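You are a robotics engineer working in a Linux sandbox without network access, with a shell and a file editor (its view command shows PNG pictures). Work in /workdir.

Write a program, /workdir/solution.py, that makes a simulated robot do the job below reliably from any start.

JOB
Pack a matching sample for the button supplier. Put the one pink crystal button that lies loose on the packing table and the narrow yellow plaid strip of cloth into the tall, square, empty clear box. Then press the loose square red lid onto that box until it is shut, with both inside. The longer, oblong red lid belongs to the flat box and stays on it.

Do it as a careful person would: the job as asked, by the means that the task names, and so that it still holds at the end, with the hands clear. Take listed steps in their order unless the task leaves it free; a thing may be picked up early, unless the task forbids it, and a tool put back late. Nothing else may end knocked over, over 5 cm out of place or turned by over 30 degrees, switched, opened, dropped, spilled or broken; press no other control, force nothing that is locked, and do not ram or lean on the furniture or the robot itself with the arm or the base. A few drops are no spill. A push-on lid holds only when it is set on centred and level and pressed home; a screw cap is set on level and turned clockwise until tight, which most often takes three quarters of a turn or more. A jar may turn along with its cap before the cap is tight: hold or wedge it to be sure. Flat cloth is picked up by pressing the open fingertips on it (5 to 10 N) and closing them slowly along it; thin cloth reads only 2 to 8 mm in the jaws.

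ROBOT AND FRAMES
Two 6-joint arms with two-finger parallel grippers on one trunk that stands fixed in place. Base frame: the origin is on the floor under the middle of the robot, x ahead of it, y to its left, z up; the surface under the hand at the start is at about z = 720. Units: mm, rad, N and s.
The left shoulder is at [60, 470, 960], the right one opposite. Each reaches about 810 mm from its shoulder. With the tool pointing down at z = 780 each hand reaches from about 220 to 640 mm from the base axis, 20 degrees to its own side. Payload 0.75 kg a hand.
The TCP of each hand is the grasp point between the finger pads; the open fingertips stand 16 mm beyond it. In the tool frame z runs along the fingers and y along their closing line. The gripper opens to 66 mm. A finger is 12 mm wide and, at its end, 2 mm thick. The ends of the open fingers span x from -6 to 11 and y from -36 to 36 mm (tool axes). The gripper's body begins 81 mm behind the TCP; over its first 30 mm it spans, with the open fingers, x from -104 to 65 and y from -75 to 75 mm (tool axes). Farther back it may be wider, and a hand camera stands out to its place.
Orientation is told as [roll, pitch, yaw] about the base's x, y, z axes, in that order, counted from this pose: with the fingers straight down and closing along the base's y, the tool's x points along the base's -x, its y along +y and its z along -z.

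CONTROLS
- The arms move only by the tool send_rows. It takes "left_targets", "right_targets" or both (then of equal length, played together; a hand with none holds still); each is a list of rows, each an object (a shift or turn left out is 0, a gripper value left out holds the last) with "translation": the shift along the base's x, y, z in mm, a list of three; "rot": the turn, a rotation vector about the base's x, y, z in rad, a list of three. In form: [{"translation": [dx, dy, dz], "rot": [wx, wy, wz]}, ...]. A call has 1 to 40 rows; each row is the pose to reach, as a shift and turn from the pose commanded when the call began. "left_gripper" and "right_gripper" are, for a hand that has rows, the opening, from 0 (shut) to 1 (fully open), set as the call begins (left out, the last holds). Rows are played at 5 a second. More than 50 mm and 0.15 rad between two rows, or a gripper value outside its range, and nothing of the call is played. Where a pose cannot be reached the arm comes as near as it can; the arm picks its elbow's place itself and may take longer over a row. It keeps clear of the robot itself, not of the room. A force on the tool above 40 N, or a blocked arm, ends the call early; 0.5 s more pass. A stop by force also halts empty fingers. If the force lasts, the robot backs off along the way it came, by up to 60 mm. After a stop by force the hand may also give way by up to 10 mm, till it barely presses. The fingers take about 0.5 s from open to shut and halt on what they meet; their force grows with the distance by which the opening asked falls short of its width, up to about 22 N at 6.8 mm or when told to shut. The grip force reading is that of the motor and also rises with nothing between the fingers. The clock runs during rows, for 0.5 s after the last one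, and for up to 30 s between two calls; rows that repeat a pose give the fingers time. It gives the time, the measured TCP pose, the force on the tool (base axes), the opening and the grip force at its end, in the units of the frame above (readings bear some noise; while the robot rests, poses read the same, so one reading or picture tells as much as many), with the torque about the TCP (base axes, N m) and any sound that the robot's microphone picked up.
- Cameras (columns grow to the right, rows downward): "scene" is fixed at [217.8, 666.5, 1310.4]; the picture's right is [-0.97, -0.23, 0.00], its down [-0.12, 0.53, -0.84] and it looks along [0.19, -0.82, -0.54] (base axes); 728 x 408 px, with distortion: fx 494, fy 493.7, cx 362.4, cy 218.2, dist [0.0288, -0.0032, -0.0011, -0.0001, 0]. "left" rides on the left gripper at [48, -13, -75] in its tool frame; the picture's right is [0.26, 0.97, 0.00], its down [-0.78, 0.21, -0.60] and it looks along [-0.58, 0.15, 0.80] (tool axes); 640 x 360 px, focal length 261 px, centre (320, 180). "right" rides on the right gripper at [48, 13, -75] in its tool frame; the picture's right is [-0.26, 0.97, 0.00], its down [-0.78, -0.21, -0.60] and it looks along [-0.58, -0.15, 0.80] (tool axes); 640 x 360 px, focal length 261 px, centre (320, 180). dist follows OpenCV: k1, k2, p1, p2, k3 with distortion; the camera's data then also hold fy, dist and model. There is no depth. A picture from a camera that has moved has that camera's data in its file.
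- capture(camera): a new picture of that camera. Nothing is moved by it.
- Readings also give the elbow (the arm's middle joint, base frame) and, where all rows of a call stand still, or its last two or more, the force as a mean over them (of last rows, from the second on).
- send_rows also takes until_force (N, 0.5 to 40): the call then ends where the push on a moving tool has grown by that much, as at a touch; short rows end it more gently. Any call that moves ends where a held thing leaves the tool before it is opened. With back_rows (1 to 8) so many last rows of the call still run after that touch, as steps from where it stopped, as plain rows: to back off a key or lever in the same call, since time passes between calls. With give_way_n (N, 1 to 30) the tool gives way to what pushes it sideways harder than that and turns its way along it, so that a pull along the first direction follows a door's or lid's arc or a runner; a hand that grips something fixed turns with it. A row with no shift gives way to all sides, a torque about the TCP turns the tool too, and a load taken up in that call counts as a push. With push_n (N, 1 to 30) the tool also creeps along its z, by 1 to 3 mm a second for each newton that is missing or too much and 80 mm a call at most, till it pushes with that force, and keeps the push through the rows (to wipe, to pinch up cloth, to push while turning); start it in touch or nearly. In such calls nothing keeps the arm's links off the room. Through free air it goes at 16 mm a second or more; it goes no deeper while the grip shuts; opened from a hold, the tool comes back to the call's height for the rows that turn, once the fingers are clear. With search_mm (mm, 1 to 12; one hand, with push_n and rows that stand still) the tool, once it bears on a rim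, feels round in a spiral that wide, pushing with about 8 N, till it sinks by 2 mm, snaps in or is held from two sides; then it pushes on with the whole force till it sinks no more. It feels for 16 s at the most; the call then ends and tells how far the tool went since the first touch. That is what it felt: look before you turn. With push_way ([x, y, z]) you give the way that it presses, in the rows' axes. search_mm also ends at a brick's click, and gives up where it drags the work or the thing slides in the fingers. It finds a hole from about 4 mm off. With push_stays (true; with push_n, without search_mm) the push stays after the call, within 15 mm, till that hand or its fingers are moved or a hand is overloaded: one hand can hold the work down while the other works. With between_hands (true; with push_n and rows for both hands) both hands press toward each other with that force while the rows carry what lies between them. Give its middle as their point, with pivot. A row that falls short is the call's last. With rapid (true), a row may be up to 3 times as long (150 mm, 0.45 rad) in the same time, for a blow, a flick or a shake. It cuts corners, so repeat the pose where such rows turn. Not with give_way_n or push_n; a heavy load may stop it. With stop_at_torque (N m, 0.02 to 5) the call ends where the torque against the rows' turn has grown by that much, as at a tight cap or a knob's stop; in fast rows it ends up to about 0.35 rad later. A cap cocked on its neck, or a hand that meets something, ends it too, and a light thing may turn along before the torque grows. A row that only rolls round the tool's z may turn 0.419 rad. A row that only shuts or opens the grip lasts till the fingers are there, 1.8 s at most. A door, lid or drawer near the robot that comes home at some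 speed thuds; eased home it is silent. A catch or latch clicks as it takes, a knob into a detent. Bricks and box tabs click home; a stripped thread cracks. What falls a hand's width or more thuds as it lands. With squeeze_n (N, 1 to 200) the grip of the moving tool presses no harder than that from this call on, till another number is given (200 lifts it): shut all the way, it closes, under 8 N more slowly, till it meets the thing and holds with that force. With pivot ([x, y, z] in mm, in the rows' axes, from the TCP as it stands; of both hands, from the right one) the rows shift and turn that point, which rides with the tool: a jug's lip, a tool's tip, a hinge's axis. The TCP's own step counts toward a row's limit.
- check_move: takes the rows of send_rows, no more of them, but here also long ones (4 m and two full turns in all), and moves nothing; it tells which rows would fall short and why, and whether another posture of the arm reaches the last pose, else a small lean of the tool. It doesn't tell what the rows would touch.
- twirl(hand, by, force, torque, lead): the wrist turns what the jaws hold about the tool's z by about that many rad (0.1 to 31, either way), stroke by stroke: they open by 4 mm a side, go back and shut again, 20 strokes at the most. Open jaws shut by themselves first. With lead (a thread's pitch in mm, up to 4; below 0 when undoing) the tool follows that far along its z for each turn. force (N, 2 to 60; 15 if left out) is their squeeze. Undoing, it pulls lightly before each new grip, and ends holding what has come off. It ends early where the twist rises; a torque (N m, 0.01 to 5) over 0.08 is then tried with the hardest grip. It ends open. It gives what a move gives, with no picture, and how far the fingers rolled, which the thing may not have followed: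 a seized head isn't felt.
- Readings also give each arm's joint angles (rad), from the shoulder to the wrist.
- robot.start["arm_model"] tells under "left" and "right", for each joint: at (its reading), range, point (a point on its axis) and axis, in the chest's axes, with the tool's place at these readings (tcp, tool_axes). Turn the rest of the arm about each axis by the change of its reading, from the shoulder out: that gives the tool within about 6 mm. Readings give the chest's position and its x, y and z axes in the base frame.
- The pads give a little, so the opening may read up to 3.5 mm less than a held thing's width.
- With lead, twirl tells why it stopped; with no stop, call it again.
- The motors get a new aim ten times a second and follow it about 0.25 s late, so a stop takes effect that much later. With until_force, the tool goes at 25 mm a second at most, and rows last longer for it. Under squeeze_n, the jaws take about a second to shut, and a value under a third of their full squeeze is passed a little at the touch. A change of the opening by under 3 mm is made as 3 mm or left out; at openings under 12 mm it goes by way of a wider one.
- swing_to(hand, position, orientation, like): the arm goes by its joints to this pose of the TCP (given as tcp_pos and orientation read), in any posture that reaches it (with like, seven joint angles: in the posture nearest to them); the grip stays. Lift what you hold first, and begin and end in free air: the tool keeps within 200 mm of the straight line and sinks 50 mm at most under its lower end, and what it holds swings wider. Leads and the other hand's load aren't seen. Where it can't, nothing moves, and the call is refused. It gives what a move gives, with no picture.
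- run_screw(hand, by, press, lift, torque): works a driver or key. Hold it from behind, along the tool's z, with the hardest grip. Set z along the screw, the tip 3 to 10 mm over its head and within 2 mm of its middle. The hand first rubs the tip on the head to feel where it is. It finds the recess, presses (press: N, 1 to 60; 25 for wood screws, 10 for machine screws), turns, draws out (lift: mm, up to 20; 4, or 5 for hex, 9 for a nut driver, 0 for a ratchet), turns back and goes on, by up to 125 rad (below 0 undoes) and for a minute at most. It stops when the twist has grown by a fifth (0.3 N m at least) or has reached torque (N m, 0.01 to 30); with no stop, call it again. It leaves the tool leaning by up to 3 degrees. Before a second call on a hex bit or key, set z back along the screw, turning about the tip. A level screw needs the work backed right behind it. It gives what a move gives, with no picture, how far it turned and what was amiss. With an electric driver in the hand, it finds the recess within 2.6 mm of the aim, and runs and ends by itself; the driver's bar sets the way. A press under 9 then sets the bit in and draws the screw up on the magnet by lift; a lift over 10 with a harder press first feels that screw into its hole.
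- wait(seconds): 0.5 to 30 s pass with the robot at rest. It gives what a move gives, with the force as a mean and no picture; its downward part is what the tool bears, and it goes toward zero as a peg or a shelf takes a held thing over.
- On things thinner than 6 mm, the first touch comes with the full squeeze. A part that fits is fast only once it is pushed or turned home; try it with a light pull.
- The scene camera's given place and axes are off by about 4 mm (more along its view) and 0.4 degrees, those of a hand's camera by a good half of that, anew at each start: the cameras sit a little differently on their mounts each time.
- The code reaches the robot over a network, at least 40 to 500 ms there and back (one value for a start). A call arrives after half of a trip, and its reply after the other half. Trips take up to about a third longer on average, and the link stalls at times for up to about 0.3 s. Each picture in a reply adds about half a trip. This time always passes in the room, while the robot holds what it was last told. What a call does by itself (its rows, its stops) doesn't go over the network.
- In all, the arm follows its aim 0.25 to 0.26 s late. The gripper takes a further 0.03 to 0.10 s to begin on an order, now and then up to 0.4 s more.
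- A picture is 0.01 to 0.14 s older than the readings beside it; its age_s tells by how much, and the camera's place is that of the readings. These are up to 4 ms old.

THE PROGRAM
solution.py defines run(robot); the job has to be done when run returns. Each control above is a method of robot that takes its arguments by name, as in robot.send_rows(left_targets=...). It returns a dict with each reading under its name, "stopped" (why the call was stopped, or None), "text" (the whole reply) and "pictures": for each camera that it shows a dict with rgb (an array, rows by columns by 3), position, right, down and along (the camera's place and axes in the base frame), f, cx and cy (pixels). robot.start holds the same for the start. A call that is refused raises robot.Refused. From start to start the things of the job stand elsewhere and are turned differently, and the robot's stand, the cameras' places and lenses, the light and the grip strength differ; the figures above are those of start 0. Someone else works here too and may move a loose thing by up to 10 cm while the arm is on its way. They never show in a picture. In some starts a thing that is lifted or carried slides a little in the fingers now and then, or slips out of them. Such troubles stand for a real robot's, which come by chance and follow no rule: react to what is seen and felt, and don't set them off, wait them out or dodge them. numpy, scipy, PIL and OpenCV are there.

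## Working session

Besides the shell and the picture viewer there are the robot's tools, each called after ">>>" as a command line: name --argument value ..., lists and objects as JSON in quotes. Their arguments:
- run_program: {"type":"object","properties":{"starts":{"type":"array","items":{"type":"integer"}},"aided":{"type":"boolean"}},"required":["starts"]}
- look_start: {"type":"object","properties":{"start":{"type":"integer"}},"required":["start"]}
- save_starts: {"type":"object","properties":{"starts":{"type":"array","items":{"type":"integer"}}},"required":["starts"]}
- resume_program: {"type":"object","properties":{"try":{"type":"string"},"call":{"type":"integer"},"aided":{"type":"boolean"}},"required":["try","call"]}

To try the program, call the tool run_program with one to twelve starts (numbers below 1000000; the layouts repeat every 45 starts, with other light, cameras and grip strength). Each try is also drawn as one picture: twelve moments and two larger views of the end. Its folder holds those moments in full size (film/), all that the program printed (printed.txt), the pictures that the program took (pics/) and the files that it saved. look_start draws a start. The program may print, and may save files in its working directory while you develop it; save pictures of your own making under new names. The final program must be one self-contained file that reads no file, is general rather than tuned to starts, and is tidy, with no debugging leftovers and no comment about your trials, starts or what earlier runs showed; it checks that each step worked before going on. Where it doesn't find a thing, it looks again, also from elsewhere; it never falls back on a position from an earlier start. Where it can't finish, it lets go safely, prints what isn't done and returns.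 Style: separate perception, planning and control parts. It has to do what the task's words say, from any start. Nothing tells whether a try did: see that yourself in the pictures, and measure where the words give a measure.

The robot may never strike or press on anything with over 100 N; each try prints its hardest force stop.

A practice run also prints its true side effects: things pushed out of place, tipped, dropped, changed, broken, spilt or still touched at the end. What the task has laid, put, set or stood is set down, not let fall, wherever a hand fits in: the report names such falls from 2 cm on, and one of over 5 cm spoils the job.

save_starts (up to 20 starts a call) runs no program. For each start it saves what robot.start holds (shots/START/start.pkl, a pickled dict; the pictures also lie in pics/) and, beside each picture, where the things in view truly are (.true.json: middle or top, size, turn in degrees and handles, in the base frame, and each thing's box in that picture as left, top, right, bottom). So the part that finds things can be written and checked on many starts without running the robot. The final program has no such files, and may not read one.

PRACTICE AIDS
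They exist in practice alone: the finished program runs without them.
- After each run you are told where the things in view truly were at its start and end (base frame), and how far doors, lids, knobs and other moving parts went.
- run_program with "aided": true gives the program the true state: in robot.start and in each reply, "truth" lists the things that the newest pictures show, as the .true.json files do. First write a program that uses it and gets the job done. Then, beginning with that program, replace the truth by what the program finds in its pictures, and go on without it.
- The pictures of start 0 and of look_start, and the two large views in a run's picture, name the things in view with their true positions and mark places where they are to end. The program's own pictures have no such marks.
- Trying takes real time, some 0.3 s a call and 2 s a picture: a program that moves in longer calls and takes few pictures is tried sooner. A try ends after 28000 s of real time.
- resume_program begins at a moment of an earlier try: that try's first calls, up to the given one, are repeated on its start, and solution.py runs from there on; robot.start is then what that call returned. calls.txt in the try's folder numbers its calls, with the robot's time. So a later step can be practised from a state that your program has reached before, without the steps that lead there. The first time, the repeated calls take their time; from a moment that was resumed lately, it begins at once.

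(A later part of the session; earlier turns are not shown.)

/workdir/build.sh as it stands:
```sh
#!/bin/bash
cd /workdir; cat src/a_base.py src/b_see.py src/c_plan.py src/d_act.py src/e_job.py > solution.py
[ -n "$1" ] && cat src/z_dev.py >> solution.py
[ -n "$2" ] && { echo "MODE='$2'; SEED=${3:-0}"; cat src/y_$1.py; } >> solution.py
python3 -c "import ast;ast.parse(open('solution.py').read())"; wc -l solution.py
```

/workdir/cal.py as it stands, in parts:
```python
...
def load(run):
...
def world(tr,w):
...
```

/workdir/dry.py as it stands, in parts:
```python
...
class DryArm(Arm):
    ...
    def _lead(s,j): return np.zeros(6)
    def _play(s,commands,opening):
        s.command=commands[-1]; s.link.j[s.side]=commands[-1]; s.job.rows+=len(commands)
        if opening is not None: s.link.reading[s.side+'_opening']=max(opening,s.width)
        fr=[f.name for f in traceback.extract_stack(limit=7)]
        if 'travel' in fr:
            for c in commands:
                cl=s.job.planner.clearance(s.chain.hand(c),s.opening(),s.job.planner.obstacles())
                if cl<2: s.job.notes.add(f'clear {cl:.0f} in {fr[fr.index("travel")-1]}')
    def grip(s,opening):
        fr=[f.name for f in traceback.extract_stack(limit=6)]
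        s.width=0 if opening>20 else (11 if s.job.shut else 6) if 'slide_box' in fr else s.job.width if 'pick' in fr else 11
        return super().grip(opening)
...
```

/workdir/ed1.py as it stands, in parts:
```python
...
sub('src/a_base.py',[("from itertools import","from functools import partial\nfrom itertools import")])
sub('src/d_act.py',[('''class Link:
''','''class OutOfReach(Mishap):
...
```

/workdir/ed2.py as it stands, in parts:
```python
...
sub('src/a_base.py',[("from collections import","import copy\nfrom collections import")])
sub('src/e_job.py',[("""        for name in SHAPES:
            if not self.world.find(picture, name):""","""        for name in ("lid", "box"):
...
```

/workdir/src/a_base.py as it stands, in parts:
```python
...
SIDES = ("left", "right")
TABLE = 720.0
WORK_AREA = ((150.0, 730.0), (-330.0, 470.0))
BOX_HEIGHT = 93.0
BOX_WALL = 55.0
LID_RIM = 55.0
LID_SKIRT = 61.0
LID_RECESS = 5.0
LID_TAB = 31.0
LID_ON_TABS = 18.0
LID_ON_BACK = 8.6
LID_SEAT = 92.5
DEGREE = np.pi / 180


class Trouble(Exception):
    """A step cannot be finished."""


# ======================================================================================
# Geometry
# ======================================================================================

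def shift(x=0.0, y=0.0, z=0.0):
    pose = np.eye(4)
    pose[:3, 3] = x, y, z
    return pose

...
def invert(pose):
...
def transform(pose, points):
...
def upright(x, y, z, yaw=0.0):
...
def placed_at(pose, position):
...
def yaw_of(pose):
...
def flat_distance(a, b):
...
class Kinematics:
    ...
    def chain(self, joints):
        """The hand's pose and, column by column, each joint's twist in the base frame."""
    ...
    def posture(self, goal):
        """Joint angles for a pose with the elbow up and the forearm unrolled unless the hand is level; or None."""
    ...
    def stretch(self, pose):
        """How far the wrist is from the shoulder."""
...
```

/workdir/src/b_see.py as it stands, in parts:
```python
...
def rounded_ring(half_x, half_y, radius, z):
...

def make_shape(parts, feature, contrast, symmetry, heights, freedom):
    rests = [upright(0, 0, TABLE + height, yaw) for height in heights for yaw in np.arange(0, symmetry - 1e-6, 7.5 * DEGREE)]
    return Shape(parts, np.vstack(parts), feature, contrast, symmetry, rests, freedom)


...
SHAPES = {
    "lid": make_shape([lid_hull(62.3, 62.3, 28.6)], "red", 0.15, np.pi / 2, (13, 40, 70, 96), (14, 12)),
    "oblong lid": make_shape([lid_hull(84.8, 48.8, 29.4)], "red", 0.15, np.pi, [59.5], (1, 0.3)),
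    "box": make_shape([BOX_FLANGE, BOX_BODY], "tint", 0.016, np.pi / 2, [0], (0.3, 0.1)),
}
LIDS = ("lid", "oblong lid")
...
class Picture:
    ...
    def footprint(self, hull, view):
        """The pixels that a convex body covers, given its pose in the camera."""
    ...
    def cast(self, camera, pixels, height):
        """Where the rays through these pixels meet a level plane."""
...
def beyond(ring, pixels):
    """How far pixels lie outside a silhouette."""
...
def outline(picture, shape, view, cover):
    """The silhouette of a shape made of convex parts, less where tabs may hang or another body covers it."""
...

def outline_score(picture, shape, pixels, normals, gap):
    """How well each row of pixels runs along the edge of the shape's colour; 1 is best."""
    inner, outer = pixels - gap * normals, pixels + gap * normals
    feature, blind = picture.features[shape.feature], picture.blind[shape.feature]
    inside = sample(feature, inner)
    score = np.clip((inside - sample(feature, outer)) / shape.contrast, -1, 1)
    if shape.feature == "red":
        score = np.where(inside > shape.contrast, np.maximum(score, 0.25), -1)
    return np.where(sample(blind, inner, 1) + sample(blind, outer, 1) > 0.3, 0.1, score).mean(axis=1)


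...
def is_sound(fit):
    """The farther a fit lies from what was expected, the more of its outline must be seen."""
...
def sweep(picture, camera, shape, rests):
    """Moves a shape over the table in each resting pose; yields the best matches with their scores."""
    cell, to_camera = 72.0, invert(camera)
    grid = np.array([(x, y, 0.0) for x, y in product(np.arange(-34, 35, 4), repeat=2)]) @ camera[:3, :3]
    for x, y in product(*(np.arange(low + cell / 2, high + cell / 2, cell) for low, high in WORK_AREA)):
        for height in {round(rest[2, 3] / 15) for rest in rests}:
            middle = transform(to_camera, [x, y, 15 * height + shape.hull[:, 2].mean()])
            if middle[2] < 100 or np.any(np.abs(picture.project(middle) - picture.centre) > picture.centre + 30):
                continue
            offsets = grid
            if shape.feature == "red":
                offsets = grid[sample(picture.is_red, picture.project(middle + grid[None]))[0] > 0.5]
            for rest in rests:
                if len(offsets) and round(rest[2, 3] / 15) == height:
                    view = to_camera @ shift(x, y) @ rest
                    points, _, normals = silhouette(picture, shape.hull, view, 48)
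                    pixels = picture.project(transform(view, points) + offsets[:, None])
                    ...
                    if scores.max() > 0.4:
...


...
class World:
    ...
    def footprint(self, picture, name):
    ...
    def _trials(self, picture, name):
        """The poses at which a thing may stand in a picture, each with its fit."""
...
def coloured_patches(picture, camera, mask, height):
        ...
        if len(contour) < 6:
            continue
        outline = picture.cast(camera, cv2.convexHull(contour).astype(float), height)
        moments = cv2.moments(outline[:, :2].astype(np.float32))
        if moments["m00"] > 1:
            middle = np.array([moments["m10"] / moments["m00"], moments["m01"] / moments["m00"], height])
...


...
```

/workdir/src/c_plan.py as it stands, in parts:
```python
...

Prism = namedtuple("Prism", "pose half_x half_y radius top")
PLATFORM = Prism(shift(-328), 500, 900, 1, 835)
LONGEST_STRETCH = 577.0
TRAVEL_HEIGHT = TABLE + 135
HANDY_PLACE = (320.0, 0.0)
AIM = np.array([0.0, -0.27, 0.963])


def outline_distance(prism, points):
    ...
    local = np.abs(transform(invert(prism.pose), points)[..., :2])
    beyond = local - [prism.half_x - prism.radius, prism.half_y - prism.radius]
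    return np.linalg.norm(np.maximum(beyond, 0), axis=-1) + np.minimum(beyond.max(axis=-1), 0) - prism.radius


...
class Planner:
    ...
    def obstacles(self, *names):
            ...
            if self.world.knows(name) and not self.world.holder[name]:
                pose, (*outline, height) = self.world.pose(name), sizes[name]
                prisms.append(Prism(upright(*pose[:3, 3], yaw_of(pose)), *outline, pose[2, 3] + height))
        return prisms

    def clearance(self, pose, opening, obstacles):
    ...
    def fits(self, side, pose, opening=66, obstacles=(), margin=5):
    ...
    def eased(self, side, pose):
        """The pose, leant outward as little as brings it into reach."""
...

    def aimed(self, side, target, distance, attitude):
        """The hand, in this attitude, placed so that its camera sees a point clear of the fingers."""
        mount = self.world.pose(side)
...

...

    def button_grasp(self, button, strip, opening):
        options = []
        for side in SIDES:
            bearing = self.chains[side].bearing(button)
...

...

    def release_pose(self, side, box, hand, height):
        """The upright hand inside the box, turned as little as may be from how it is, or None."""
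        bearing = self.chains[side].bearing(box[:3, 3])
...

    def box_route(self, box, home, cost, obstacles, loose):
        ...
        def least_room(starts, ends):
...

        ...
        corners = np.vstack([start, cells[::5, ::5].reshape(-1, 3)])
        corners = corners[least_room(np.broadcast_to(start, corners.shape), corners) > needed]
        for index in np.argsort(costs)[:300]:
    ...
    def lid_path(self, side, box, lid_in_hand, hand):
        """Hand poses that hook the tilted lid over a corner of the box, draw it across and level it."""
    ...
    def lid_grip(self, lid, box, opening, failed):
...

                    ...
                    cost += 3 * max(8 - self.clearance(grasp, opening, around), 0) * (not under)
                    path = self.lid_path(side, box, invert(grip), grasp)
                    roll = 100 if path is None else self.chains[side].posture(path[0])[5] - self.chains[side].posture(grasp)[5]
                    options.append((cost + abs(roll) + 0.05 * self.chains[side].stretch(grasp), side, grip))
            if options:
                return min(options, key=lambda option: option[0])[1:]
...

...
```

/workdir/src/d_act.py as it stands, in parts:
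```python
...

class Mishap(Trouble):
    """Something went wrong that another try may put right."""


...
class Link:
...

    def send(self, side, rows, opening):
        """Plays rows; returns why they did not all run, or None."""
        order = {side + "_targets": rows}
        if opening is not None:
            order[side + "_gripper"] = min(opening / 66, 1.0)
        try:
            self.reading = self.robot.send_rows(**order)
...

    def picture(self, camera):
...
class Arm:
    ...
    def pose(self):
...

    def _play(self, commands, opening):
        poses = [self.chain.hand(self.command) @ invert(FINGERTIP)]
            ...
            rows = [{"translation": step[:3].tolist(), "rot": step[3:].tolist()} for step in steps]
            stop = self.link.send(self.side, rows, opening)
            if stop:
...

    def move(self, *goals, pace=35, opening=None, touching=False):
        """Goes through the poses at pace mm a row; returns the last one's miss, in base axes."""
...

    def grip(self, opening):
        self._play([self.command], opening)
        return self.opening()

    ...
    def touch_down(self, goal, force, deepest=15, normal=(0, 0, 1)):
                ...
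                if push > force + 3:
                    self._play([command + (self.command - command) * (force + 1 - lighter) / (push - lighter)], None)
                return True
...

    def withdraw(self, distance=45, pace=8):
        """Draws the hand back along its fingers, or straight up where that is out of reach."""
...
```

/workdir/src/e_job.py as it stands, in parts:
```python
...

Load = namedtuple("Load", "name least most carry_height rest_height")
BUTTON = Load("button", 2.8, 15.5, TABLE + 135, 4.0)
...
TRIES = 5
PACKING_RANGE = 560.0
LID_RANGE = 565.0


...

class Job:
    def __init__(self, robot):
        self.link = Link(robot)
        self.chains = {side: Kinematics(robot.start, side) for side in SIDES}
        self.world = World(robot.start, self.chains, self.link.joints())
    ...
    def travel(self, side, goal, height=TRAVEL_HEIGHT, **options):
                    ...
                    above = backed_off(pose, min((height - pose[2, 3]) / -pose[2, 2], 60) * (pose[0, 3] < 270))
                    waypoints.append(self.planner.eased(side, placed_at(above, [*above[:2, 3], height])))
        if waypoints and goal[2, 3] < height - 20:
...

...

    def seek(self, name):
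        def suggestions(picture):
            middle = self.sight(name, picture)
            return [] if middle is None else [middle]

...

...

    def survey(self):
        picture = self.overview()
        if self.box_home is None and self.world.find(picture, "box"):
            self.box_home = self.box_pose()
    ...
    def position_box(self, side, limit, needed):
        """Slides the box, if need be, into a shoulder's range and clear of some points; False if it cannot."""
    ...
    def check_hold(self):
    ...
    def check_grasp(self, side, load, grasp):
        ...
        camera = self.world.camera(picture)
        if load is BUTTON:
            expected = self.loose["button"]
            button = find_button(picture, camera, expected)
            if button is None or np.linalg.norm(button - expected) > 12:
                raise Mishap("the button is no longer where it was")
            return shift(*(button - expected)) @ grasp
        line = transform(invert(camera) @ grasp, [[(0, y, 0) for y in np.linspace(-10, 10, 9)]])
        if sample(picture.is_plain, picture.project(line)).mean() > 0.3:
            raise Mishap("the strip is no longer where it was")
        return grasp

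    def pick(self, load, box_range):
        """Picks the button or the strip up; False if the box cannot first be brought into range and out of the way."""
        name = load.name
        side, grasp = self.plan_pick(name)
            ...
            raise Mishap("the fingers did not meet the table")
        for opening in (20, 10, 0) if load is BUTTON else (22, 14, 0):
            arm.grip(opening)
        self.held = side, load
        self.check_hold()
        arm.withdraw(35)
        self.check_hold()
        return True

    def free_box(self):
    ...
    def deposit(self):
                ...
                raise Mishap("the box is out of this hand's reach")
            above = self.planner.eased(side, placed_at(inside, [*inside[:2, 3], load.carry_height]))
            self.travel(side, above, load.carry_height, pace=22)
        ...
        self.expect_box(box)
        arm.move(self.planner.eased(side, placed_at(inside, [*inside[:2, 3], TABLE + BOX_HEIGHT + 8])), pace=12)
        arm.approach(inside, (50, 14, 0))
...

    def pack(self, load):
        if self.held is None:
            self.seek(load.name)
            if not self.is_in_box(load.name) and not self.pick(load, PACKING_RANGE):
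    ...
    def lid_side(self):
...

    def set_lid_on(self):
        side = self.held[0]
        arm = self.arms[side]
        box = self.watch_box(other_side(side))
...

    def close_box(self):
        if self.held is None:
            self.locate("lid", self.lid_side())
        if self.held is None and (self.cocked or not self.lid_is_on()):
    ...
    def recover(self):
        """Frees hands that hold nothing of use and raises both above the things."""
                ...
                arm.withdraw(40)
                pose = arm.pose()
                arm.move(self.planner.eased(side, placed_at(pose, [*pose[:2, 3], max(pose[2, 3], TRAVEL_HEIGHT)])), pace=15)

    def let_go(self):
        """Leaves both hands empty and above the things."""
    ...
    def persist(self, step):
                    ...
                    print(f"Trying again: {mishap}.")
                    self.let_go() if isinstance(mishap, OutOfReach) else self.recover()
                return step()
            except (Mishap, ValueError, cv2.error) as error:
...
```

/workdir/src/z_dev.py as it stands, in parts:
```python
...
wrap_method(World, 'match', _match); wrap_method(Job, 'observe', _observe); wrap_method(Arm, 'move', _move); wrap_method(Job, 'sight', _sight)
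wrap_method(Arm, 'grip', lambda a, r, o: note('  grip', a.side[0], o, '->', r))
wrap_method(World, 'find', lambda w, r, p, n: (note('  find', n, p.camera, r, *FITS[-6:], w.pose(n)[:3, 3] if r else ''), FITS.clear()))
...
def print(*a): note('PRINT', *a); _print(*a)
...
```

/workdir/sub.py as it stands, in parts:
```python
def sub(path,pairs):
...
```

```bash
cd /workdir; for d in runs/043_*; do grep "^BTN" $d/events.txt | cut -c1-200; echo; done
```

```text
BTN P at [473.0, 184.0, 723.0] lean 0 (13.3, 7.9, 12.6) lift 13.5 ff 3.5 rest 13.5 13.5 13.5 carry 13.5 back 13.5 OK
BTN Q at [471.0, 184.0, 723.0] lean 0 STOP FAIL stop
BTN R at [471.0, 184.0, 723.0] lean 0 (12.9, 11.1, 14.7) lift 12.5 ff 27.7 rest 12.5 12.5 12.5 carry 12.5 back 12.5 OK
BTN P at [470.0, 185.0, 723.0] lean 0 (12.9, 10.4, 10.3) lift 13.3 ff 3.4 rest 13.3 13.3 13.3 carry 13.3 back 13.3 OK
BTN Q at [470.0, 186.0, 723.0] lean 0 (12.9, 8.4, 11.2) lift 12.9 ff 8.6 rest 12.9 12.9 12.9 carry 12.9 back 12.9 OK
BTN R at [471.0, 186.0, 723.0] lean 0 (12.9, 10.1, 13.0) lift 12.3 ff 28.1 rest 12.3 12.3 12.3 carry 12.3 back 12.3 OK
BTN P at [472.0, 185.0, 723.0] lean 0 (12.7, 10.0, 13.7) lift 13.1 ff 3.4 rest 13.1 13.1 13.1 carry 13.1 back 13.1 OK
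BTN Q at [472.0, 185.0, 723.0] lean 0 (12.7, 11.2, 12.1) lift 12.7 ff 8.7 rest 12.7 12.7 12.7 carry 12.7 back 12.7 OK
BTN R at [469.0, 184.0, 723.0] lean 0 (12.7, 10.7, 12.2) lift 12.3 ff 28.3 rest 12.3 12.3 12.3 carry 12.3 back 12.3 OK
BTN P at [468.0, 184.0, 723.0] lean 0 (12.7, 9.4, 12.5) lift 12.7 ff 8.9 rest 12.7 12.7 12.7 carry 12.7 OK
BTN Q at [310.0, 222.0, 723.0] lean 0 (12.7, 9.8, 16.6) lift 12.5 ff 8.6 rest 12.5 12.5 12.5 carry 12.5 OK
BTN R at [312.0, 221.0, 723.0] lean 0 (12.7, 9.9, 13.1) lift 12.3 ff 27.8 rest 12.3 12.3 12.3 carry 12.3 OK

BTN P at [294.0, 8.0, 723.0] lean 0 (13.3, 10.0, 11.8) lift 13.7 ff 4.3 rest 13.7 13.7 13.7 carry 13.7 back 13.7 OK
BTN Q at [294.0, 6.0, 723.0] lean 0 (13.3, 9.6, 13.7) lift 13.3 ff 7.1 rest 13.3 13.3 13.3 carry 13.3 back 13.3 OK
BTN R at [292.0, 8.0, 723.0] lean 0 (13.3, 9.8, 13.7) lift 12.5 ff 30.3 rest 12.5 12.5 12.5 carry 12.5 back 12.5 OK
BTN P at [294.0, 9.0, 723.0] lean 0 (12.9, 9.8, 14.5) lift 13.7 ff 4.4 rest 13.7 13.7 13.7 carry 13.7 back 13.7 OK
BTN Q at [296.0, 9.0, 723.0] lean 0 (13.3, 10.2, 12.1) lift 13.3 ff 6.6 rest 13.3 13.3 13.3 carry 13.3 back 13.3 OK
BTN R at [296.0, 9.0, 723.0] lean 0 (13.3, 9.5, 11.0) lift 12.5 ff 33.2 rest 12.5 12.5 12.5 carry 12.5 back 12.5 OK
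BTN P at [294.0, 9.0, 723.0] lean 0 (13.3, 10.0, 17.0) lift 13.7 ff 3.6 rest 13.7 13.7 13.7 carry 13.7 back 13.7 OK
BTN Q at [293.0, 9.0, 723.0] lean 0 (13.3, 9.9, 15.9) lift 13.3 ff 6.8 rest 13.3 13.3 13.3 carry 13.3 back 13.3 OK
BTN R at [291.0, 8.0, 723.0] lean 0 (13.3, 10.2, 12.7) lift 12.5 ff 29.0 rest 12.5 12.5 12.5 carry 12.5 back 12.5 OK
BTN P at [291.0, 6.0, 723.0] lean 0 (13.3, 10.0, 15.5) lift 13.3 ff 4.1 rest 13.3 13.3 13.3 carry 13.3 OK
BTN Q at [328.0, 196.0, 723.0] lean 0 (12.9, 9.9, 14.8) lift 13.3 ff 6.8 rest 13.3 13.3 13.3 carry 13.3 OK
BTN R at [328.0, 199.0, 723.0] lean 0 (12.9, 9.9, 13.2) lift 12.5 ff 29.1 rest 12.5 12.5 12.5 carry 12.5 OK

BTN P at [307.0, 193.0, 723.0] lean 0 (13.2, 12.0, 14.0) lift 13.4 ff 6.3 rest 13.4 13.4 13.4 carry 13.4 back 13.4 OK
BTN Q at [309.0, 193.0, 723.0] lean 0 (13.2, 11.7, 14.1) lift 13.2 ff 8.0 rest 13.2 13.2 13.2 carry 13.2 back 13.0 OK
BTN R at [314.0, 192.0, 723.0] lean 0 (13.0, 9.9, 13.5) lift 12.3 ff 25.8 rest 12.3 12.3 12.3 FAIL w 14 (left hand): the held thing left the tool; th
BTN P at [578.0, 327.0, 723.0] lean 0 (12.8, 9.8, 12.0) lift 13.0 ff 5.7 rest 13.0 13.0 13.0 carry 13.0 back 12.5 OK
BTN Q at [578.0, 330.0, 723.0] lean 0 (12.5, 13.0, 11.2) lift 12.8 ff 8.5 rest 12.8 12.8 12.8 FAIL w 10 (left hand): the held thing left the tool; th
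BTN R at [563.0, 319.0, 723.0] lean 0 (13.0, 11.0, 11.3) lift 12.3 ff 26.2 rest 12.3 12.3 12.3 carry 12.3 back 12.3 OK
BTN P at [561.0, 320.0, 723.0] lean 0 (12.8, 8.2, 14.4) lift 13.0 ff 5.8 rest 13.0 13.0 13.0 carry 13.0 back 13.0 OK
BTN Q at [563.0, 322.0, 723.0] lean 0 (12.8, 10.0, 13.0) lift 12.8 ff 8.0 rest 12.8 12.8 12.8 FAIL ow 8 (left hand): the held thing left the tool; th
BTN R at [500.0, 252.0, 723.0] lean 0 (12.8, 11.1, 13.3) lift 12.3 ff 26.1 rest 12.3 12.3 12.3 carry 4.4 back 4.4 OK
BTN P at [497.0, 252.0, 723.0] lean 0 (12.8, 10.7, 14.4) lift 13.0 ff 5.1 rest 13.0 13.0 13.0 carry 13.0 OK
BTN Q at [291.0, 220.0, 723.0] lean 0 (12.8, 11.5, 16.2) lift 12.8 ff 7.7 rest 12.8 12.8 12.8 carry 12.3 OK
BTN R at [288.0, 218.0, 723.0] lean 0 (12.8, 11.8, 16.2) lift 12.3 ff 26.2 rest 12.3 12.3 12.3 carry 12.3 FAIL ow 4 (left hand): the held thing left the tool; th

BTN P at [284.0, 166.0, 723.0] lean 0 (13.2, 10.1, 14.1) lift 13.4 ff 4.4 rest 13.4 13.4 13.4 carry 13.4 back 13.4 OK
BTN Q at [285.0, 167.0, 723.0] lean 0 (13.2, 9.7, 13.8) lift 13.2 ff 6.9 rest 13.2 13.2 13.2 carry 13.0 back 13.0 OK
BTN R at [286.0, 167.0, 723.0] lean 0 (12.8, 9.7, 14.0) lift 12.2 ff 29.8 rest 12.2 12.2 12.2 carry 12.2 FAIL ow 5 (left hand): the held thing left the tool; th
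BTN P at [362.0, 142.0, 723.0] lean 0 (12.5, 11.0, 12.6) lift 12.5 ff 11.0 rest 12.5 12.5 12.5 carry 12.5 back 12.5 FAIL ow 5 (left hand): the held thing left the tool; th
BTN Q at [360.0, 145.0, 723.0] lean 0 (13.0, 9.6, 13.9) lift 13.0 ff 7.0 rest 13.0 13.0 13.0 carry 13.0 back 12.6 OK
BTN R at [359.0, 145.0, 723.0] lean 0 (13.0, 9.9, 11.3) lift 12.4 ff 28.9 rest 12.4 12.4 12.4 carry 12.4 back 12.4 OK
BTN P at [358.0, 143.0, 723.0] lean 0 (12.8, 10.0, 10.8) lift 13.1 ff 4.5 rest 13.1 13.1 13.1 carry 13.1 FAIL ow 5 (left hand): the held thing left the tool; th
BTN Q at [381.0, 156.0, 723.0] lean 0 (12.8, 9.9, 13.0) lift 13.0 ff 6.6 rest 13.0 13.0 13.0 carry 13.0 back 13.0 OK
BTN R at [380.0, 156.0, 723.0] lean 0 (12.8, 9.8, 11.9) lift 12.2 ff 31.4 rest 12.2 12.2 12.2 carry 12.2 FAIL ow 6 (left hand): the held thing left the tool; th
BTN P at [356.0, 126.0, 723.0] lean 0 (12.8, 9.4, 13.6) lift 13.1 ff 4.6 rest 13.1 13.1 13.1 carry 13.0 OK
BTN Q at [322.0, 220.0, 723.0] lean 0 (13.0, 9.6, 12.7) lift 13.0 ff 6.9 rest 13.0 13.0 13.0 carry 13.0 OK
BTN R at [323.0, 223.0, 723.0] lean 0 (13.0, 9.7, 13.5) lift 12.2 ff 29.9 rest 12.2 12.2 12.2 carry 12.2 OK
```

```bash
cd /workdir && cat > t62.py <<'E'
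import pickle,glob,sys,numpy as np
np.set_printoptions(suppress=True,precision=0,linewidth=200)
rows=[]
for d in sorted(sum([glob.glob('runs/'+a) for a in sys.argv[1:]],[])):
    try: L=pickle.load(open(d+'/log.pkl','rb'))
    except Exception: continue
    for i,(k,kw,r) in enumerate(L):
        if k=='send' and 'held thing left' in str(r['stopped']):
            s='left' if 'left_targets' in kw else 'right'
            prev=[x for x in L[:i] if x[0]=='send'][-1][2]
            if not 12<=prev[s+'_opening']<14.5 or s=='right': continue
            after=next((t['centre'] for x in L[i:] if x[0]=='cap' for t in x[2]['truth'] if t['name']=='crystal button' and (t['centre'][1]<370 or t['centre'][0]<440)),None)
            p=np.array(r[s+'_tcp_pos'])
            rows.append((prev[s+'_finger_force'],d[5:],i,p,after,None if after is None else round(np.hypot(*(p[:2]-after[:2]))),r.get('heard')))
for r in sorted(rows,key=lambda r:r[0]): print(*r)
E
python3 t62.py '0[234]*' | cut -c1-150
```

```text
4.8 043_start88 203 [365. 145. 890.] [381.0, 156.0, 723.0] 20 thud
7.9 043_start70 160 [562. 291. 889.] [563.0, 319.0, 723.0] 28 thud
8.4 043_start70 240 [567. 320. 896.] [500.0, 252.0, 723.0] 96 thud
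10.1 042_start81 257 [300. 219. 785.] [365.0, 292.0, 723.0] 98 thud
10.2 042_start76 65 [252. 106. 885.] [155.0, 91.0, 723.0] 99 thud
10.3 042_start88 73 [284. 170. 756.] [305.0, 144.0, 723.0] 33 None
10.5 042_start88 282 [329. 220. 814.] [399.0, 291.0, 723.0] 100 thud
10.9 043_start88 127 [364. 145. 757.] [360.0, 145.0, 723.0] 4 None
11.2 042_start81 134 [293. 100. 879.] [293.0, 262.0, 723.0] 162 None
25.6 043_start70 108 [341.  72. 885.] [578.0, 327.0, 723.0] 348 thud
26.2 043_start70 349 [299. 218. 807.] None None thud
29.9 043_start88 105 [312. 131. 888.] [362.0, 142.0, 723.0] 51 thud
31.0 043_start88 254 [388. 160. 890.] [356.0, 126.0, 723.0] 47 thud
32.2 025_start30 70 [329.  44. 874.] [318.0, 129.0, 723.0] 86 thud
33.1 042_start81 213 [345.  70. 883.] [392.0, 159.0, 723.0] 101 thud
```

```bash
cd /workdir && python3 pic.py 042_start76 1 68 70 73 75
```

```text
(no output)
```

View /workdir/v/a.png

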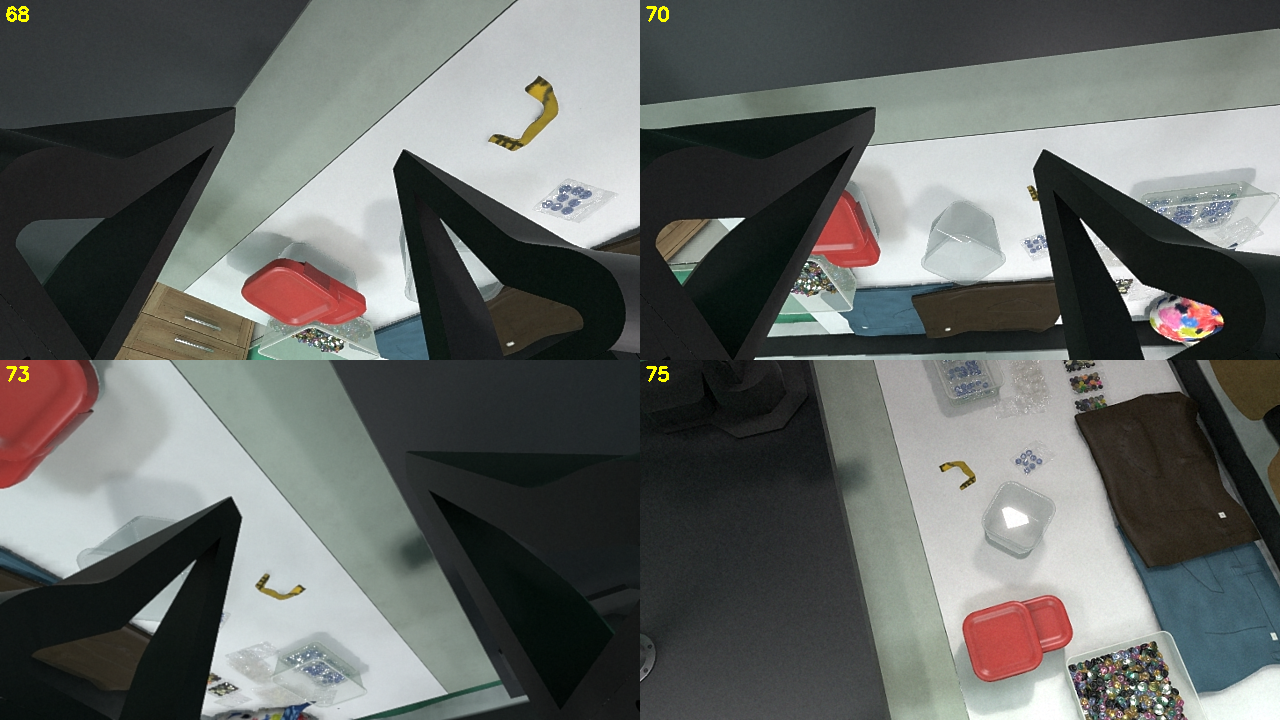

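```bash
cd /workdir && python3 - <<'E'
from sub import *
sub('src/d_act.py',[
("""    def send(self, side, rows, opening):
""","""    def send(self, side, rows, opening, squeeze):
"""),
("""            order[side + "_gripper"] = min(opening / 66, 1.0)
""","""            order.update({side + "_gripper": min(opening / 66, 1.0), "squeeze_n": squeeze})
"""),
("    def _play(self, commands, opening):","    def _play(self, commands, opening=None, squeeze=FULL_SQUEEZE):"),
("self.link.send(self.side, rows, opening)","self.link.send(self.side, rows, opening, squeeze)"),
("""    def grip(self, opening):
        self._play([self.command], opening)
""","""    def grip(self, opening, squeeze=FULL_SQUEEZE):
        self._play([self.command], opening, squeeze)
"""),
("(push - lighter)], None)","(push - lighter)])"),
("""class Mishap(Trouble):
""","""FULL_SQUEEZE = 200.0


class Mishap(Trouble):
"""),
])
sub('src/e_job.py',[
("""        for opening in (20, 10, 0) if load is BUTTON else (22, 14, 0):
            arm.grip(opening)
        self.held = side, load
        self.check_hold()
        arm.withdraw(35)
        self.check_hold()
        return True
""","""        if load is BUTTON:
            arm.grip(20)
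            arm.grip(0, squeeze=12)
        else:
            for opening in (22, 14, 0):
                arm.grip(opening)
        self.held = side, load
        self.check_hold()
        arm.withdraw(35)
        self.check_hold()
        if load is BUTTON:
            arm.move(self.planner.off_the_platform(side, arm.pose()), pace=15)
        return True
"""),
])
sub('src/c_plan.py',[
("""    def release_pose(self, side, box, hand, height):
""","""    def off_the_platform(self, side, hand):
        \"\"\"The low hand, moved ahead as far as is free, so that a button that drops cannot roll under the robot.\"\"\"
        while hand[0, 3] < 335 and self.fits(side, shift(x=10) @ hand, 14, self.obstacles(), 16):
            hand = shift(x=10) @ hand
        return hand

    def release_pose(self, side, box, hand, height):
"""),
])
E
sed -i 's/def _play(s,commands,opening):/def _play(s,commands,opening=None,squeeze=0):/; s/def grip(s,opening):/def grip(s,opening,squeeze=0):/' dry.py
sed -i "s/lambda a, r, o: note('  grip'/lambda a, r, o, **k: note('  grip'/" src/z_dev.py
timeout 500 python3 dry.py 36.0 31.0 1.0 12.0 18.0 25.0 43.0 v 2>&1 | cut -c1-170 | head -n 30
```

```text
  slide [524.  92.] [465. 100.] -> [465. 100.] True
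  slide [465. 100.] [340.   5.] -> [340.   5.] True
  slide [347.  22.] [525.  90.] -> [525.  90.] True
36.0 - box [524.  92.] y-68 btn [208. 107.] strip [420. 246.] obl [ 440. -120.] | ok | slides 3 sets 0 [] []
  slide [494.  84.] [355.  25.] -> [355.  25.] True
  slide [355.  25.] [325.  15.] -> [325.  15.] True
  slide [325.  34.] [495.  85.] -> [495.  85.] True
31.0 - box [494.  84.] y-44 btn [214. 114.] strip [420. 246.] obl [ 440. -120.] | ok | slides 3 sets 0 [] []
  slide [440.  90.] [300.  25.] -> [300.  25.] True
  slide [298.  44.] [440.  90.] -> [440.  90.] True
1.0 - box [440.  90.] y141 btn [213. 145.] strip [420. 296.] obl [440. -70.] | ok | slides 2 sets 0 [] []
  slide [476.  68.] [345.   5.] -> [345.   5.] True
  slide [348.  24.] [475.  70.] -> [475.  70.] True
12.0 - box [476.  68.] y127 btn [230. 176.] strip [470. 246.] obl [ 490. -120.] | ok | slides 2 sets 0 [] []
  slide [429. -23.] [295. 155.] -> [295. 155.] True
  slide [295. 155.] [305.  25.] -> [305.  25.] True
  slide [306.  44.] [430. -25.] -> [430. -25.] True
18.0 - box [429. -23.] y42 btn [294.   8.] strip [420. 196.] obl [ 440. -170.] | ok | slides 3 sets 0 [] []
  slide [494. 102.] [325.  15.] -> [325.  15.] True
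  slide [327.  34.] [495. 100.] -> [495. 100.] True
25.0 - box [494. 102.] y-52 btn [307. 193.] strip [420. 246.] obl [ 440. -120.] | ok | slides 2 sets 0 [] []
  slide [546.  66.] [345.   5.] -> [345.   5.] True
  slide [360.  16.] [545.  65.] -> [545.  65.] True
43.0 - box [546.  66.] y-8 btn [284. 166.] strip [470. 246.] obl [ 490. -120.] | ok | slides 2 sets 0 [] []
good 7 of 7
```

```bash
cd /workdir && ./build.sh && awk 'length>120 {print FILENAME":"FNR": "length}' src/[a-e]_*.py | tr '\n' ' '; python3 -m pyflakes solution.py 2>&1 | head; python3 - <<'E'
import ast,re
s=open('solution.py').read()
t=ast.parse(s)
names=[n.name for n in ast.walk(t) if isinstance(n,(ast.FunctionDef,ast.ClassDef))]+[x.id for n in t.body if isinstance(n,ast.Assign) for x in n.targets if isinstance(x,ast.Name)]
print([n for n in names if len(re.findall(r'\b'+n+r'\b',s))<2])
E
awk 'length>120 {print FILENAME":"FNR":"$0}' src/[a-e]_*.py | sed 's/src\///'
```

```text
2000 solution.py
src/b_see.py:18: 125 src/b_see.py:285: 121 src/b_see.py:294: 125 src/b_see.py:499: 124 src/b_see.py:500: 123 src/c_plan.py:76: 124 src/c_plan.py:227: 121 src/c_plan.py:229: 123 src/c_plan.py:230: 132 src/c_plan.py:275: 124 src/c_plan.py:300: 127 src/c_plan.py:331: 123 src/e_job.py:439: 127 src/e_job.py:470: 128 src/e_job.py:654: 124 
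python3.13: No module named pyflakes
[]
b_see.py:18:    rests = [upright(0, 0, TABLE + height, yaw) for height in heights for yaw in np.arange(0, symmetry - 1e-6, 7.5 * DEGREE)]
b_see.py:285:                    scores = outline_score(picture, shape, pixels, normals, max(2.0, 3.0 * picture.focal[0] / middle[2]))
b_see.py:294:        if not any(np.linalg.norm(pose[:3, 3] - other[:3, 3]) < 25 and pose[:3, 2] @ other[:3, 2] > 0.96 for other in poses):
b_see.py:499:        lids, oblongs = ([({name: pose}, picture.footprint(SHAPES[name].hull, fit.view), fit.coverage - 0.01 * fit.surprise)
b_see.py:500:                          for pose, fit in self._trials(picture, name) if is_sound(fit) or name != "lid"] for name in LIDS)
c_plan.py:76:        return 200 < self.chains[side].stretch(pose) < LONGEST_STRETCH and self.clearance(pose, opening, obstacles) > margin
c_plan.py:227:            free = corners[least_room(corners, np.broadcast_to(goal, corners.shape)) > min(needed, room.flat[index] - 1)]
c_plan.py:229:                corner = free[np.argmin(np.linalg.norm(free - start, axis=1) * 1.01 + np.linalg.norm(free - goal, axis=1))]
c_plan.py:230:                legs = [np.linspace(a, b, int(np.linalg.norm(b - a) / 12) + 2)[1:] for a, b in ((start[0], corner), (corner, goal))]
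c_plan.py:275:            options.append((0.02 * max(stretch - 520, 0) - outward + 0.15 * min(swing, 1), [lid @ to_hand for lid in lids]))
c_plan.py:300:                    roll = 100 if path is None else self.chains[side].posture(path[0])[5] - self.chains[side].posture(grasp)[5]
c_plan.py:331:                options.append((flat_distance(pose, hand) + 40 * abs(quarter) - 4 * min(room, 35) - 2 * aside, side, pose))
e_job.py:439:        arm.move(backed_off(inside, 75), self.planner.eased(side, placed_at(inside, [*inside[:2, 3], TRAVEL_HEIGHT])), pace=12)
e_job.py:470:            self.position_box(self.lid_side(), LID_RANGE + 50, transform(self.world.pose("lid"), rounded_ring(125, 125, 90, 0)))
e_job.py:654:                arm.move(self.planner.eased(side, placed_at(pose, [*pose[:2, 3], max(pose[2, 3], TRAVEL_HEIGHT)])), pace=15)
```

```bash
cd /workdir && cp -r src src_ctx7 && python3 - <<'E'
from sub import *
sub('src/a_base.py',[
("""TABLE = 720.0
WORK_AREA = ((150.0, 730.0), (-330.0, 470.0))
BOX_HEIGHT = 93.0
BOX_WALL = 55.0
LID_RIM = 55.0
LID_SKIRT = 61.0
LID_RECESS = 5.0
LID_TAB = 31.0
LID_ON_TABS = 18.0
LID_ON_BACK = 8.6
LID_SEAT = 92.5
DEGREE = np.pi / 180
""","""DEGREE = np.pi / 180
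TABLE = 720.0
WORK_AREA = ((150.0, 730.0), (-330.0, 470.0))

# Sizes of the tall box and its lid.  A lid's origin is at the middle of its skirt.
BOX_HEIGHT = 93.0
BOX_WALL = 55.0      # from the box's axis to its wall
LID_RIM = 55.0       # from the lid's axis to its raised rim
LID_SKIRT = 61.0     # from the lid's axis to its skirt
LID_TAB = 31.0       # half the length of a tab
LID_RECESS = 5.0     # height of the sunken top over the lid's origin
LID_ON_TABS = 18.0   # height of the lid's origin when it stands on the table,
LID_ON_BACK = 8.6    # when it lies upside down,
LID_SEAT = 92.5      # and when it sits on the box
"""),
])
sub('src/b_see.py',[
("""    rests = [upright(0, 0, TABLE + height, yaw) for height in heights for yaw in np.arange(0, symmetry - 1e-6, 7.5 * DEGREE)]
""","""    yaws = np.arange(0, symmetry - 1e-6, 7.5 * DEGREE)
    rests = [upright(0, 0, TABLE + height, yaw) for height, yaw in product(heights, yaws)]
"""),
("""def make_shape(parts, feature, contrast, symmetry, heights, freedom):
""","""def make_shape(parts, feature, contrast, symmetry, heights, freedom):
    \"\"\"A body of convex parts that shows in a colour feature; freedom is its play in height (mm) and tilt (degrees).\"\"\"
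"""),
("""            offsets = grid
            if shape.feature""","""            offsets, gap = grid, max(2.0, 3.0 * picture.focal[0] / middle[2])
            if shape.feature"""),
("pixels, normals, max(2.0, 3.0 * picture.focal[0] / middle[2]))","pixels, normals, gap)"),
("""        if not any(np.linalg.norm(pose[:3, 3] - other[:3, 3]) < 25 and pose[:3, 2] @ other[:3, 2] > 0.96 for other in poses):
""","""        near = [other for other in poses if np.linalg.norm(pose[:3, 3] - other[:3, 3]) < 25]
        if not any(pose[:3, 2] @ other[:3, 2] > 0.96 for other in near):
"""),
("""        lids, oblongs = ([({name: pose}, picture.footprint(SHAPES[name].hull, fit.view), fit.coverage - 0.01 * fit.surprise)
                          for pose, fit in self._trials(picture, name) if is_sound(fit) or name != "lid"] for name in LIDS)
""","""        def options(name):
            return [({name: pose}, picture.footprint(SHAPES[name].hull, fit.view), fit.coverage - 0.01 * fit.surprise)
                    for pose, fit in self._trials(picture, name) if is_sound(fit) or name != "lid"]

        lids, oblongs = options("lid"), options("oblong lid")
"""),
("""        outline = picture.cast(camera, cv2.convexHull(contour).astype(float), height)
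        moments = cv2.moments(outline[:, :2].astype(np.float32))
""","""        corners = picture.cast(camera, cv2.convexHull(contour).astype(float), height)
        moments = cv2.moments(corners[:, :2].astype(np.float32))
"""),
])
sub('src/c_plan.py',[
("""Prism = namedtuple("Prism", "pose half_x half_y radius top")
PLATFORM = Prism(shift(-328), 500, 900, 1, 835)
LONGEST_STRETCH = 577.0
TRAVEL_HEIGHT = TABLE + 135
HANDY_PLACE = (320.0, 0.0)
AIM = np.array([0.0, -0.27, 0.963])
""","""Prism = namedtuple("Prism", "pose half_x half_y radius top")
PLATFORM = Prism(shift(-328), 500, 900, 1, 835)  # the plate that the arms stand on
LONGEST_STRETCH = 577.0                          # from the shoulder to the wrist
TRAVEL_HEIGHT = TABLE + 135                      # fingertips clear everything on the table
HANDY_PLACE = (320.0, 0.0)                       # where both hands reach best
AIM = np.array([0.0, -0.27, 0.963])              # a hand camera's line of sight past the fingers
"""),
("""    beyond = local - [prism.half_x - prism.radius, prism.half_y - prism.radius]
    return np.linalg.norm(np.maximum(beyond, 0), axis=-1) + np.minimum(beyond.max(axis=-1), 0) - prism.radius
""","""    excess = local - [prism.half_x - prism.radius, prism.half_y - prism.radius]
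    return np.linalg.norm(np.maximum(excess, 0), axis=-1) + np.minimum(excess.max(axis=-1), 0) - prism.radius
"""),
("""                pose, (*outline, height) = self.world.pose(name), sizes[name]
                prisms.append(Prism(upright(*pose[:3, 3], yaw_of(pose)), *outline, pose[2, 3] + height))
""","""                pose, (*plan, height) = self.world.pose(name), sizes[name]
                prisms.append(Prism(upright(*pose[:3, 3], yaw_of(pose)), *plan, pose[2, 3] + height))
"""),
("""        return 200 < self.chains[side].stretch(pose) < LONGEST_STRETCH and self.clearance(pose, opening, obstacles) > margin
""","""        stretch = self.chains[side].stretch(pose)
        return 200 < stretch < LONGEST_STRETCH and self.clearance(pose, opening, obstacles) > margin
"""),
("""    def aimed(self, side, target, distance, attitude):
""","""    def at_height(self, side, pose, height):
        return self.eased(side, placed_at(pose, [*pose[:2, 3], height]))

    def aimed(self, side, target, distance, attitude):
"""),
("""            free = corners[least_room(corners, np.broadcast_to(goal, corners.shape)) > min(needed, room.flat[index] - 1)]
            if np.isfinite(costs[index]) and len(free):
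                corner = free[np.argmin(np.linalg.norm(free - start, axis=1) * 1.01 + np.linalg.norm(free - goal, axis=1))]
                legs = [np.linspace(a, b, int(np.linalg.norm(b - a) / 12) + 2)[1:] for a, b in ((start[0], corner), (corner, goal))]
                return""","""            free = corners[least_room(corners, goal[None]) > min(needed, room.flat[index] - 1)]
            if np.isfinite(costs[index]) and len(free):
                lengths = 1.01 * np.linalg.norm(free - start, axis=1) + np.linalg.norm(free - goal, axis=1)
                corner = free[np.argmin(lengths)]
                legs = [np.linspace(a, b, int(np.linalg.norm(b - a) / 12) + 2)[1:]
                        for a, b in ((start[0], corner), (corner, goal))]
                return"""),
("corners[least_room(np.broadcast_to(start, corners.shape), corners) > needed]","corners[least_room(start, corners) > needed]"),
("""            options.append((0.02 * max(stretch - 520, 0) - outward + 0.15 * min(swing, 1), [lid @ to_hand for lid in lids]))
""","""            cost = 0.02 * max(stretch - 520, 0) - outward + 0.15 * min(swing, 1)
            options.append((cost, [lid @ to_hand for lid in lids]))
"""),
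("""                    path = self.lid_path(side, box, invert(grip), grasp)
                    roll = 100 if path is None else self.chains[side].posture(path[0])[5] - self.chains[side].posture(grasp)[5]
                    options.append((cost + abs(roll) + 0.05 * self.chains[side].stretch(grasp), side, grip))
""","""                    chain, path = self.chains[side], self.lid_path(side, box, invert(grip), grasp)
                    roll = 100 if path is None else chain.posture(path[0])[5] - chain.posture(grasp)[5]
                    options.append((cost + abs(roll) + 0.05 * chain.stretch(grasp), side, grip))
"""),
("""                options.append((flat_distance(pose, hand) + 40 * abs(quarter) - 4 * min(room, 35) - 2 * aside, side, pose))
""","""                cost = flat_distance(pose, hand) + 40 * abs(quarter) - 4 * min(room, 35) - 2 * aside
                options.append((cost, side, pose))
"""),
("""    def button_grasp(self, button, strip, opening):
""","""    def button_grasp(self, button, strip, opening):
        \"\"\"Both fingertips on the table beside the button and off the strip.\"\"\"
"""),
])
sub('src/e_job.py',[
("""Load = namedtuple(""","""# What a hand may carry: the openings that show it is held, and the heights at which it travels and rests.
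Load = namedtuple("""),
("""PACKING_RANGE = 560.0
LID_RANGE = 565.0
""","""PACKING_RANGE = 560.0  # the box's greatest distance from the shoulder of the arm that fills it
LID_RANGE = 565.0      # and from that of the arm that shuts it
"""),
("""class Job:
""","""class Job:
    \"\"\"The steps of the job; each one looks, plans, moves and checks, and may be tried again.\"\"\"

"""),
("self.planner.eased(side, placed_at(above, [*above[:2, 3], height]))","self.planner.at_height(side, above, height)"),
("self.planner.eased(side, placed_at(inside, [*inside[:2, 3], load.carry_height]))","self.planner.at_height(side, inside, load.carry_height)"),
("self.planner.eased(side, placed_at(inside, [*inside[:2, 3], TABLE + BOX_HEIGHT + 8]))","self.planner.at_height(side, inside, TABLE + BOX_HEIGHT + 8)"),
("self.planner.eased(side, placed_at(inside, [*inside[:2, 3], TRAVEL_HEIGHT]))","self.planner.at_height(side, inside, TRAVEL_HEIGHT)"),
("""                pose = arm.pose()
                arm.move(self.planner.eased(side, placed_at(pose, [*pose[:2, 3], max(pose[2, 3], TRAVEL_HEIGHT)])), pace=15)
""","""                arm.move(self.planner.at_height(side, arm.pose(), max(arm.pose()[2, 3], TRAVEL_HEIGHT)), pace=15)
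"""),
("""            self.position_box(self.lid_side(), LID_RANGE + 50, transform(self.world.pose("lid"), rounded_ring(125, 125, 90, 0)))
""","""            around_lid = transform(self.world.pose("lid"), rounded_ring(125, 125, 90, 0))
            self.position_box(self.lid_side(), LID_RANGE + 50, around_lid)
"""),
("""                    self.let_go() if isinstance(mishap, OutOfReach) else self.recover()
""","""                    clear_up = self.let_go if isinstance(mishap, OutOfReach) else self.recover
                    clear_up()
"""),
("""    def survey(self):
""","""    def survey(self):
        \"\"\"Finds the things of the job, and with them how far each arm's readings are off.\"\"\"
"""),
("""    def pack(self, load):
""","""    def pack(self, load):
        \"\"\"Puts the button or the strip into the box and makes sure that it lies there.\"\"\"
"""),
("""    def set_lid_on(self):
""","""    def set_lid_on(self):
        \"\"\"Lines the held lid up over the box, hooks it on, lays it level and lets go.\"\"\"
"""),
("""    def close_box(self):
""","""    def close_box(self):
        \"\"\"Takes the lid on from wherever it is: loose, held, or resting on the box.\"\"\"
"""),
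("""    def seek(self, name):
""","""    def seek(self, name):
        \"\"\"Measures the button or the strip with a hand's camera, searching if it is not where expected.\"\"\"
"""),
])
E
./build.sh; awk 'length>120 {print FILENAME":"FNR":"$0}' src/[a-e]_*.py; timeout 500 python3 dry.py 36.0 8.1 33.0 40.0 18.0 v 2>&1 | cut -c1-170 | grep -v slide\ ; ./build.sh dev
```

```text
2026 solution.py
36.0 - box [524.  92.] y-68 btn [208. 107.] strip [420. 246.] obl [ 440. -120.] | ok | slides 3 sets 0 [] []
8.1 box box [629.  72.] y-56 btn [374. 159.] strip [420. 246.] obl [ 440. -120.] | ok | slides 3 sets 0 [] []
  set down button [340. 220. 724.]
Trying again: the box was hemmed in.
33.0 - box [531.  50.] y71 btn [390.  89.] strip [470. 246.] obl [ 490. -120.] | ok | slides 2 sets 1 ['the box was hemmed in.'] []
  set down button [340. 240. 724.]
Trying again: the box was hemmed in.
40.0 - box [518.  89.] y-82 btn [405.  64.] strip [470. 246.] obl [ 490. -120.] | ok | slides 2 sets 1 ['the box was hemmed in.'] []
18.0 - box [429. -23.] y42 btn [294.   8.] strip [420. 196.] obl [ 440. -170.] | ok | slides 3 sets 0 [] []
good 5 of 5
2084 solution.py
```

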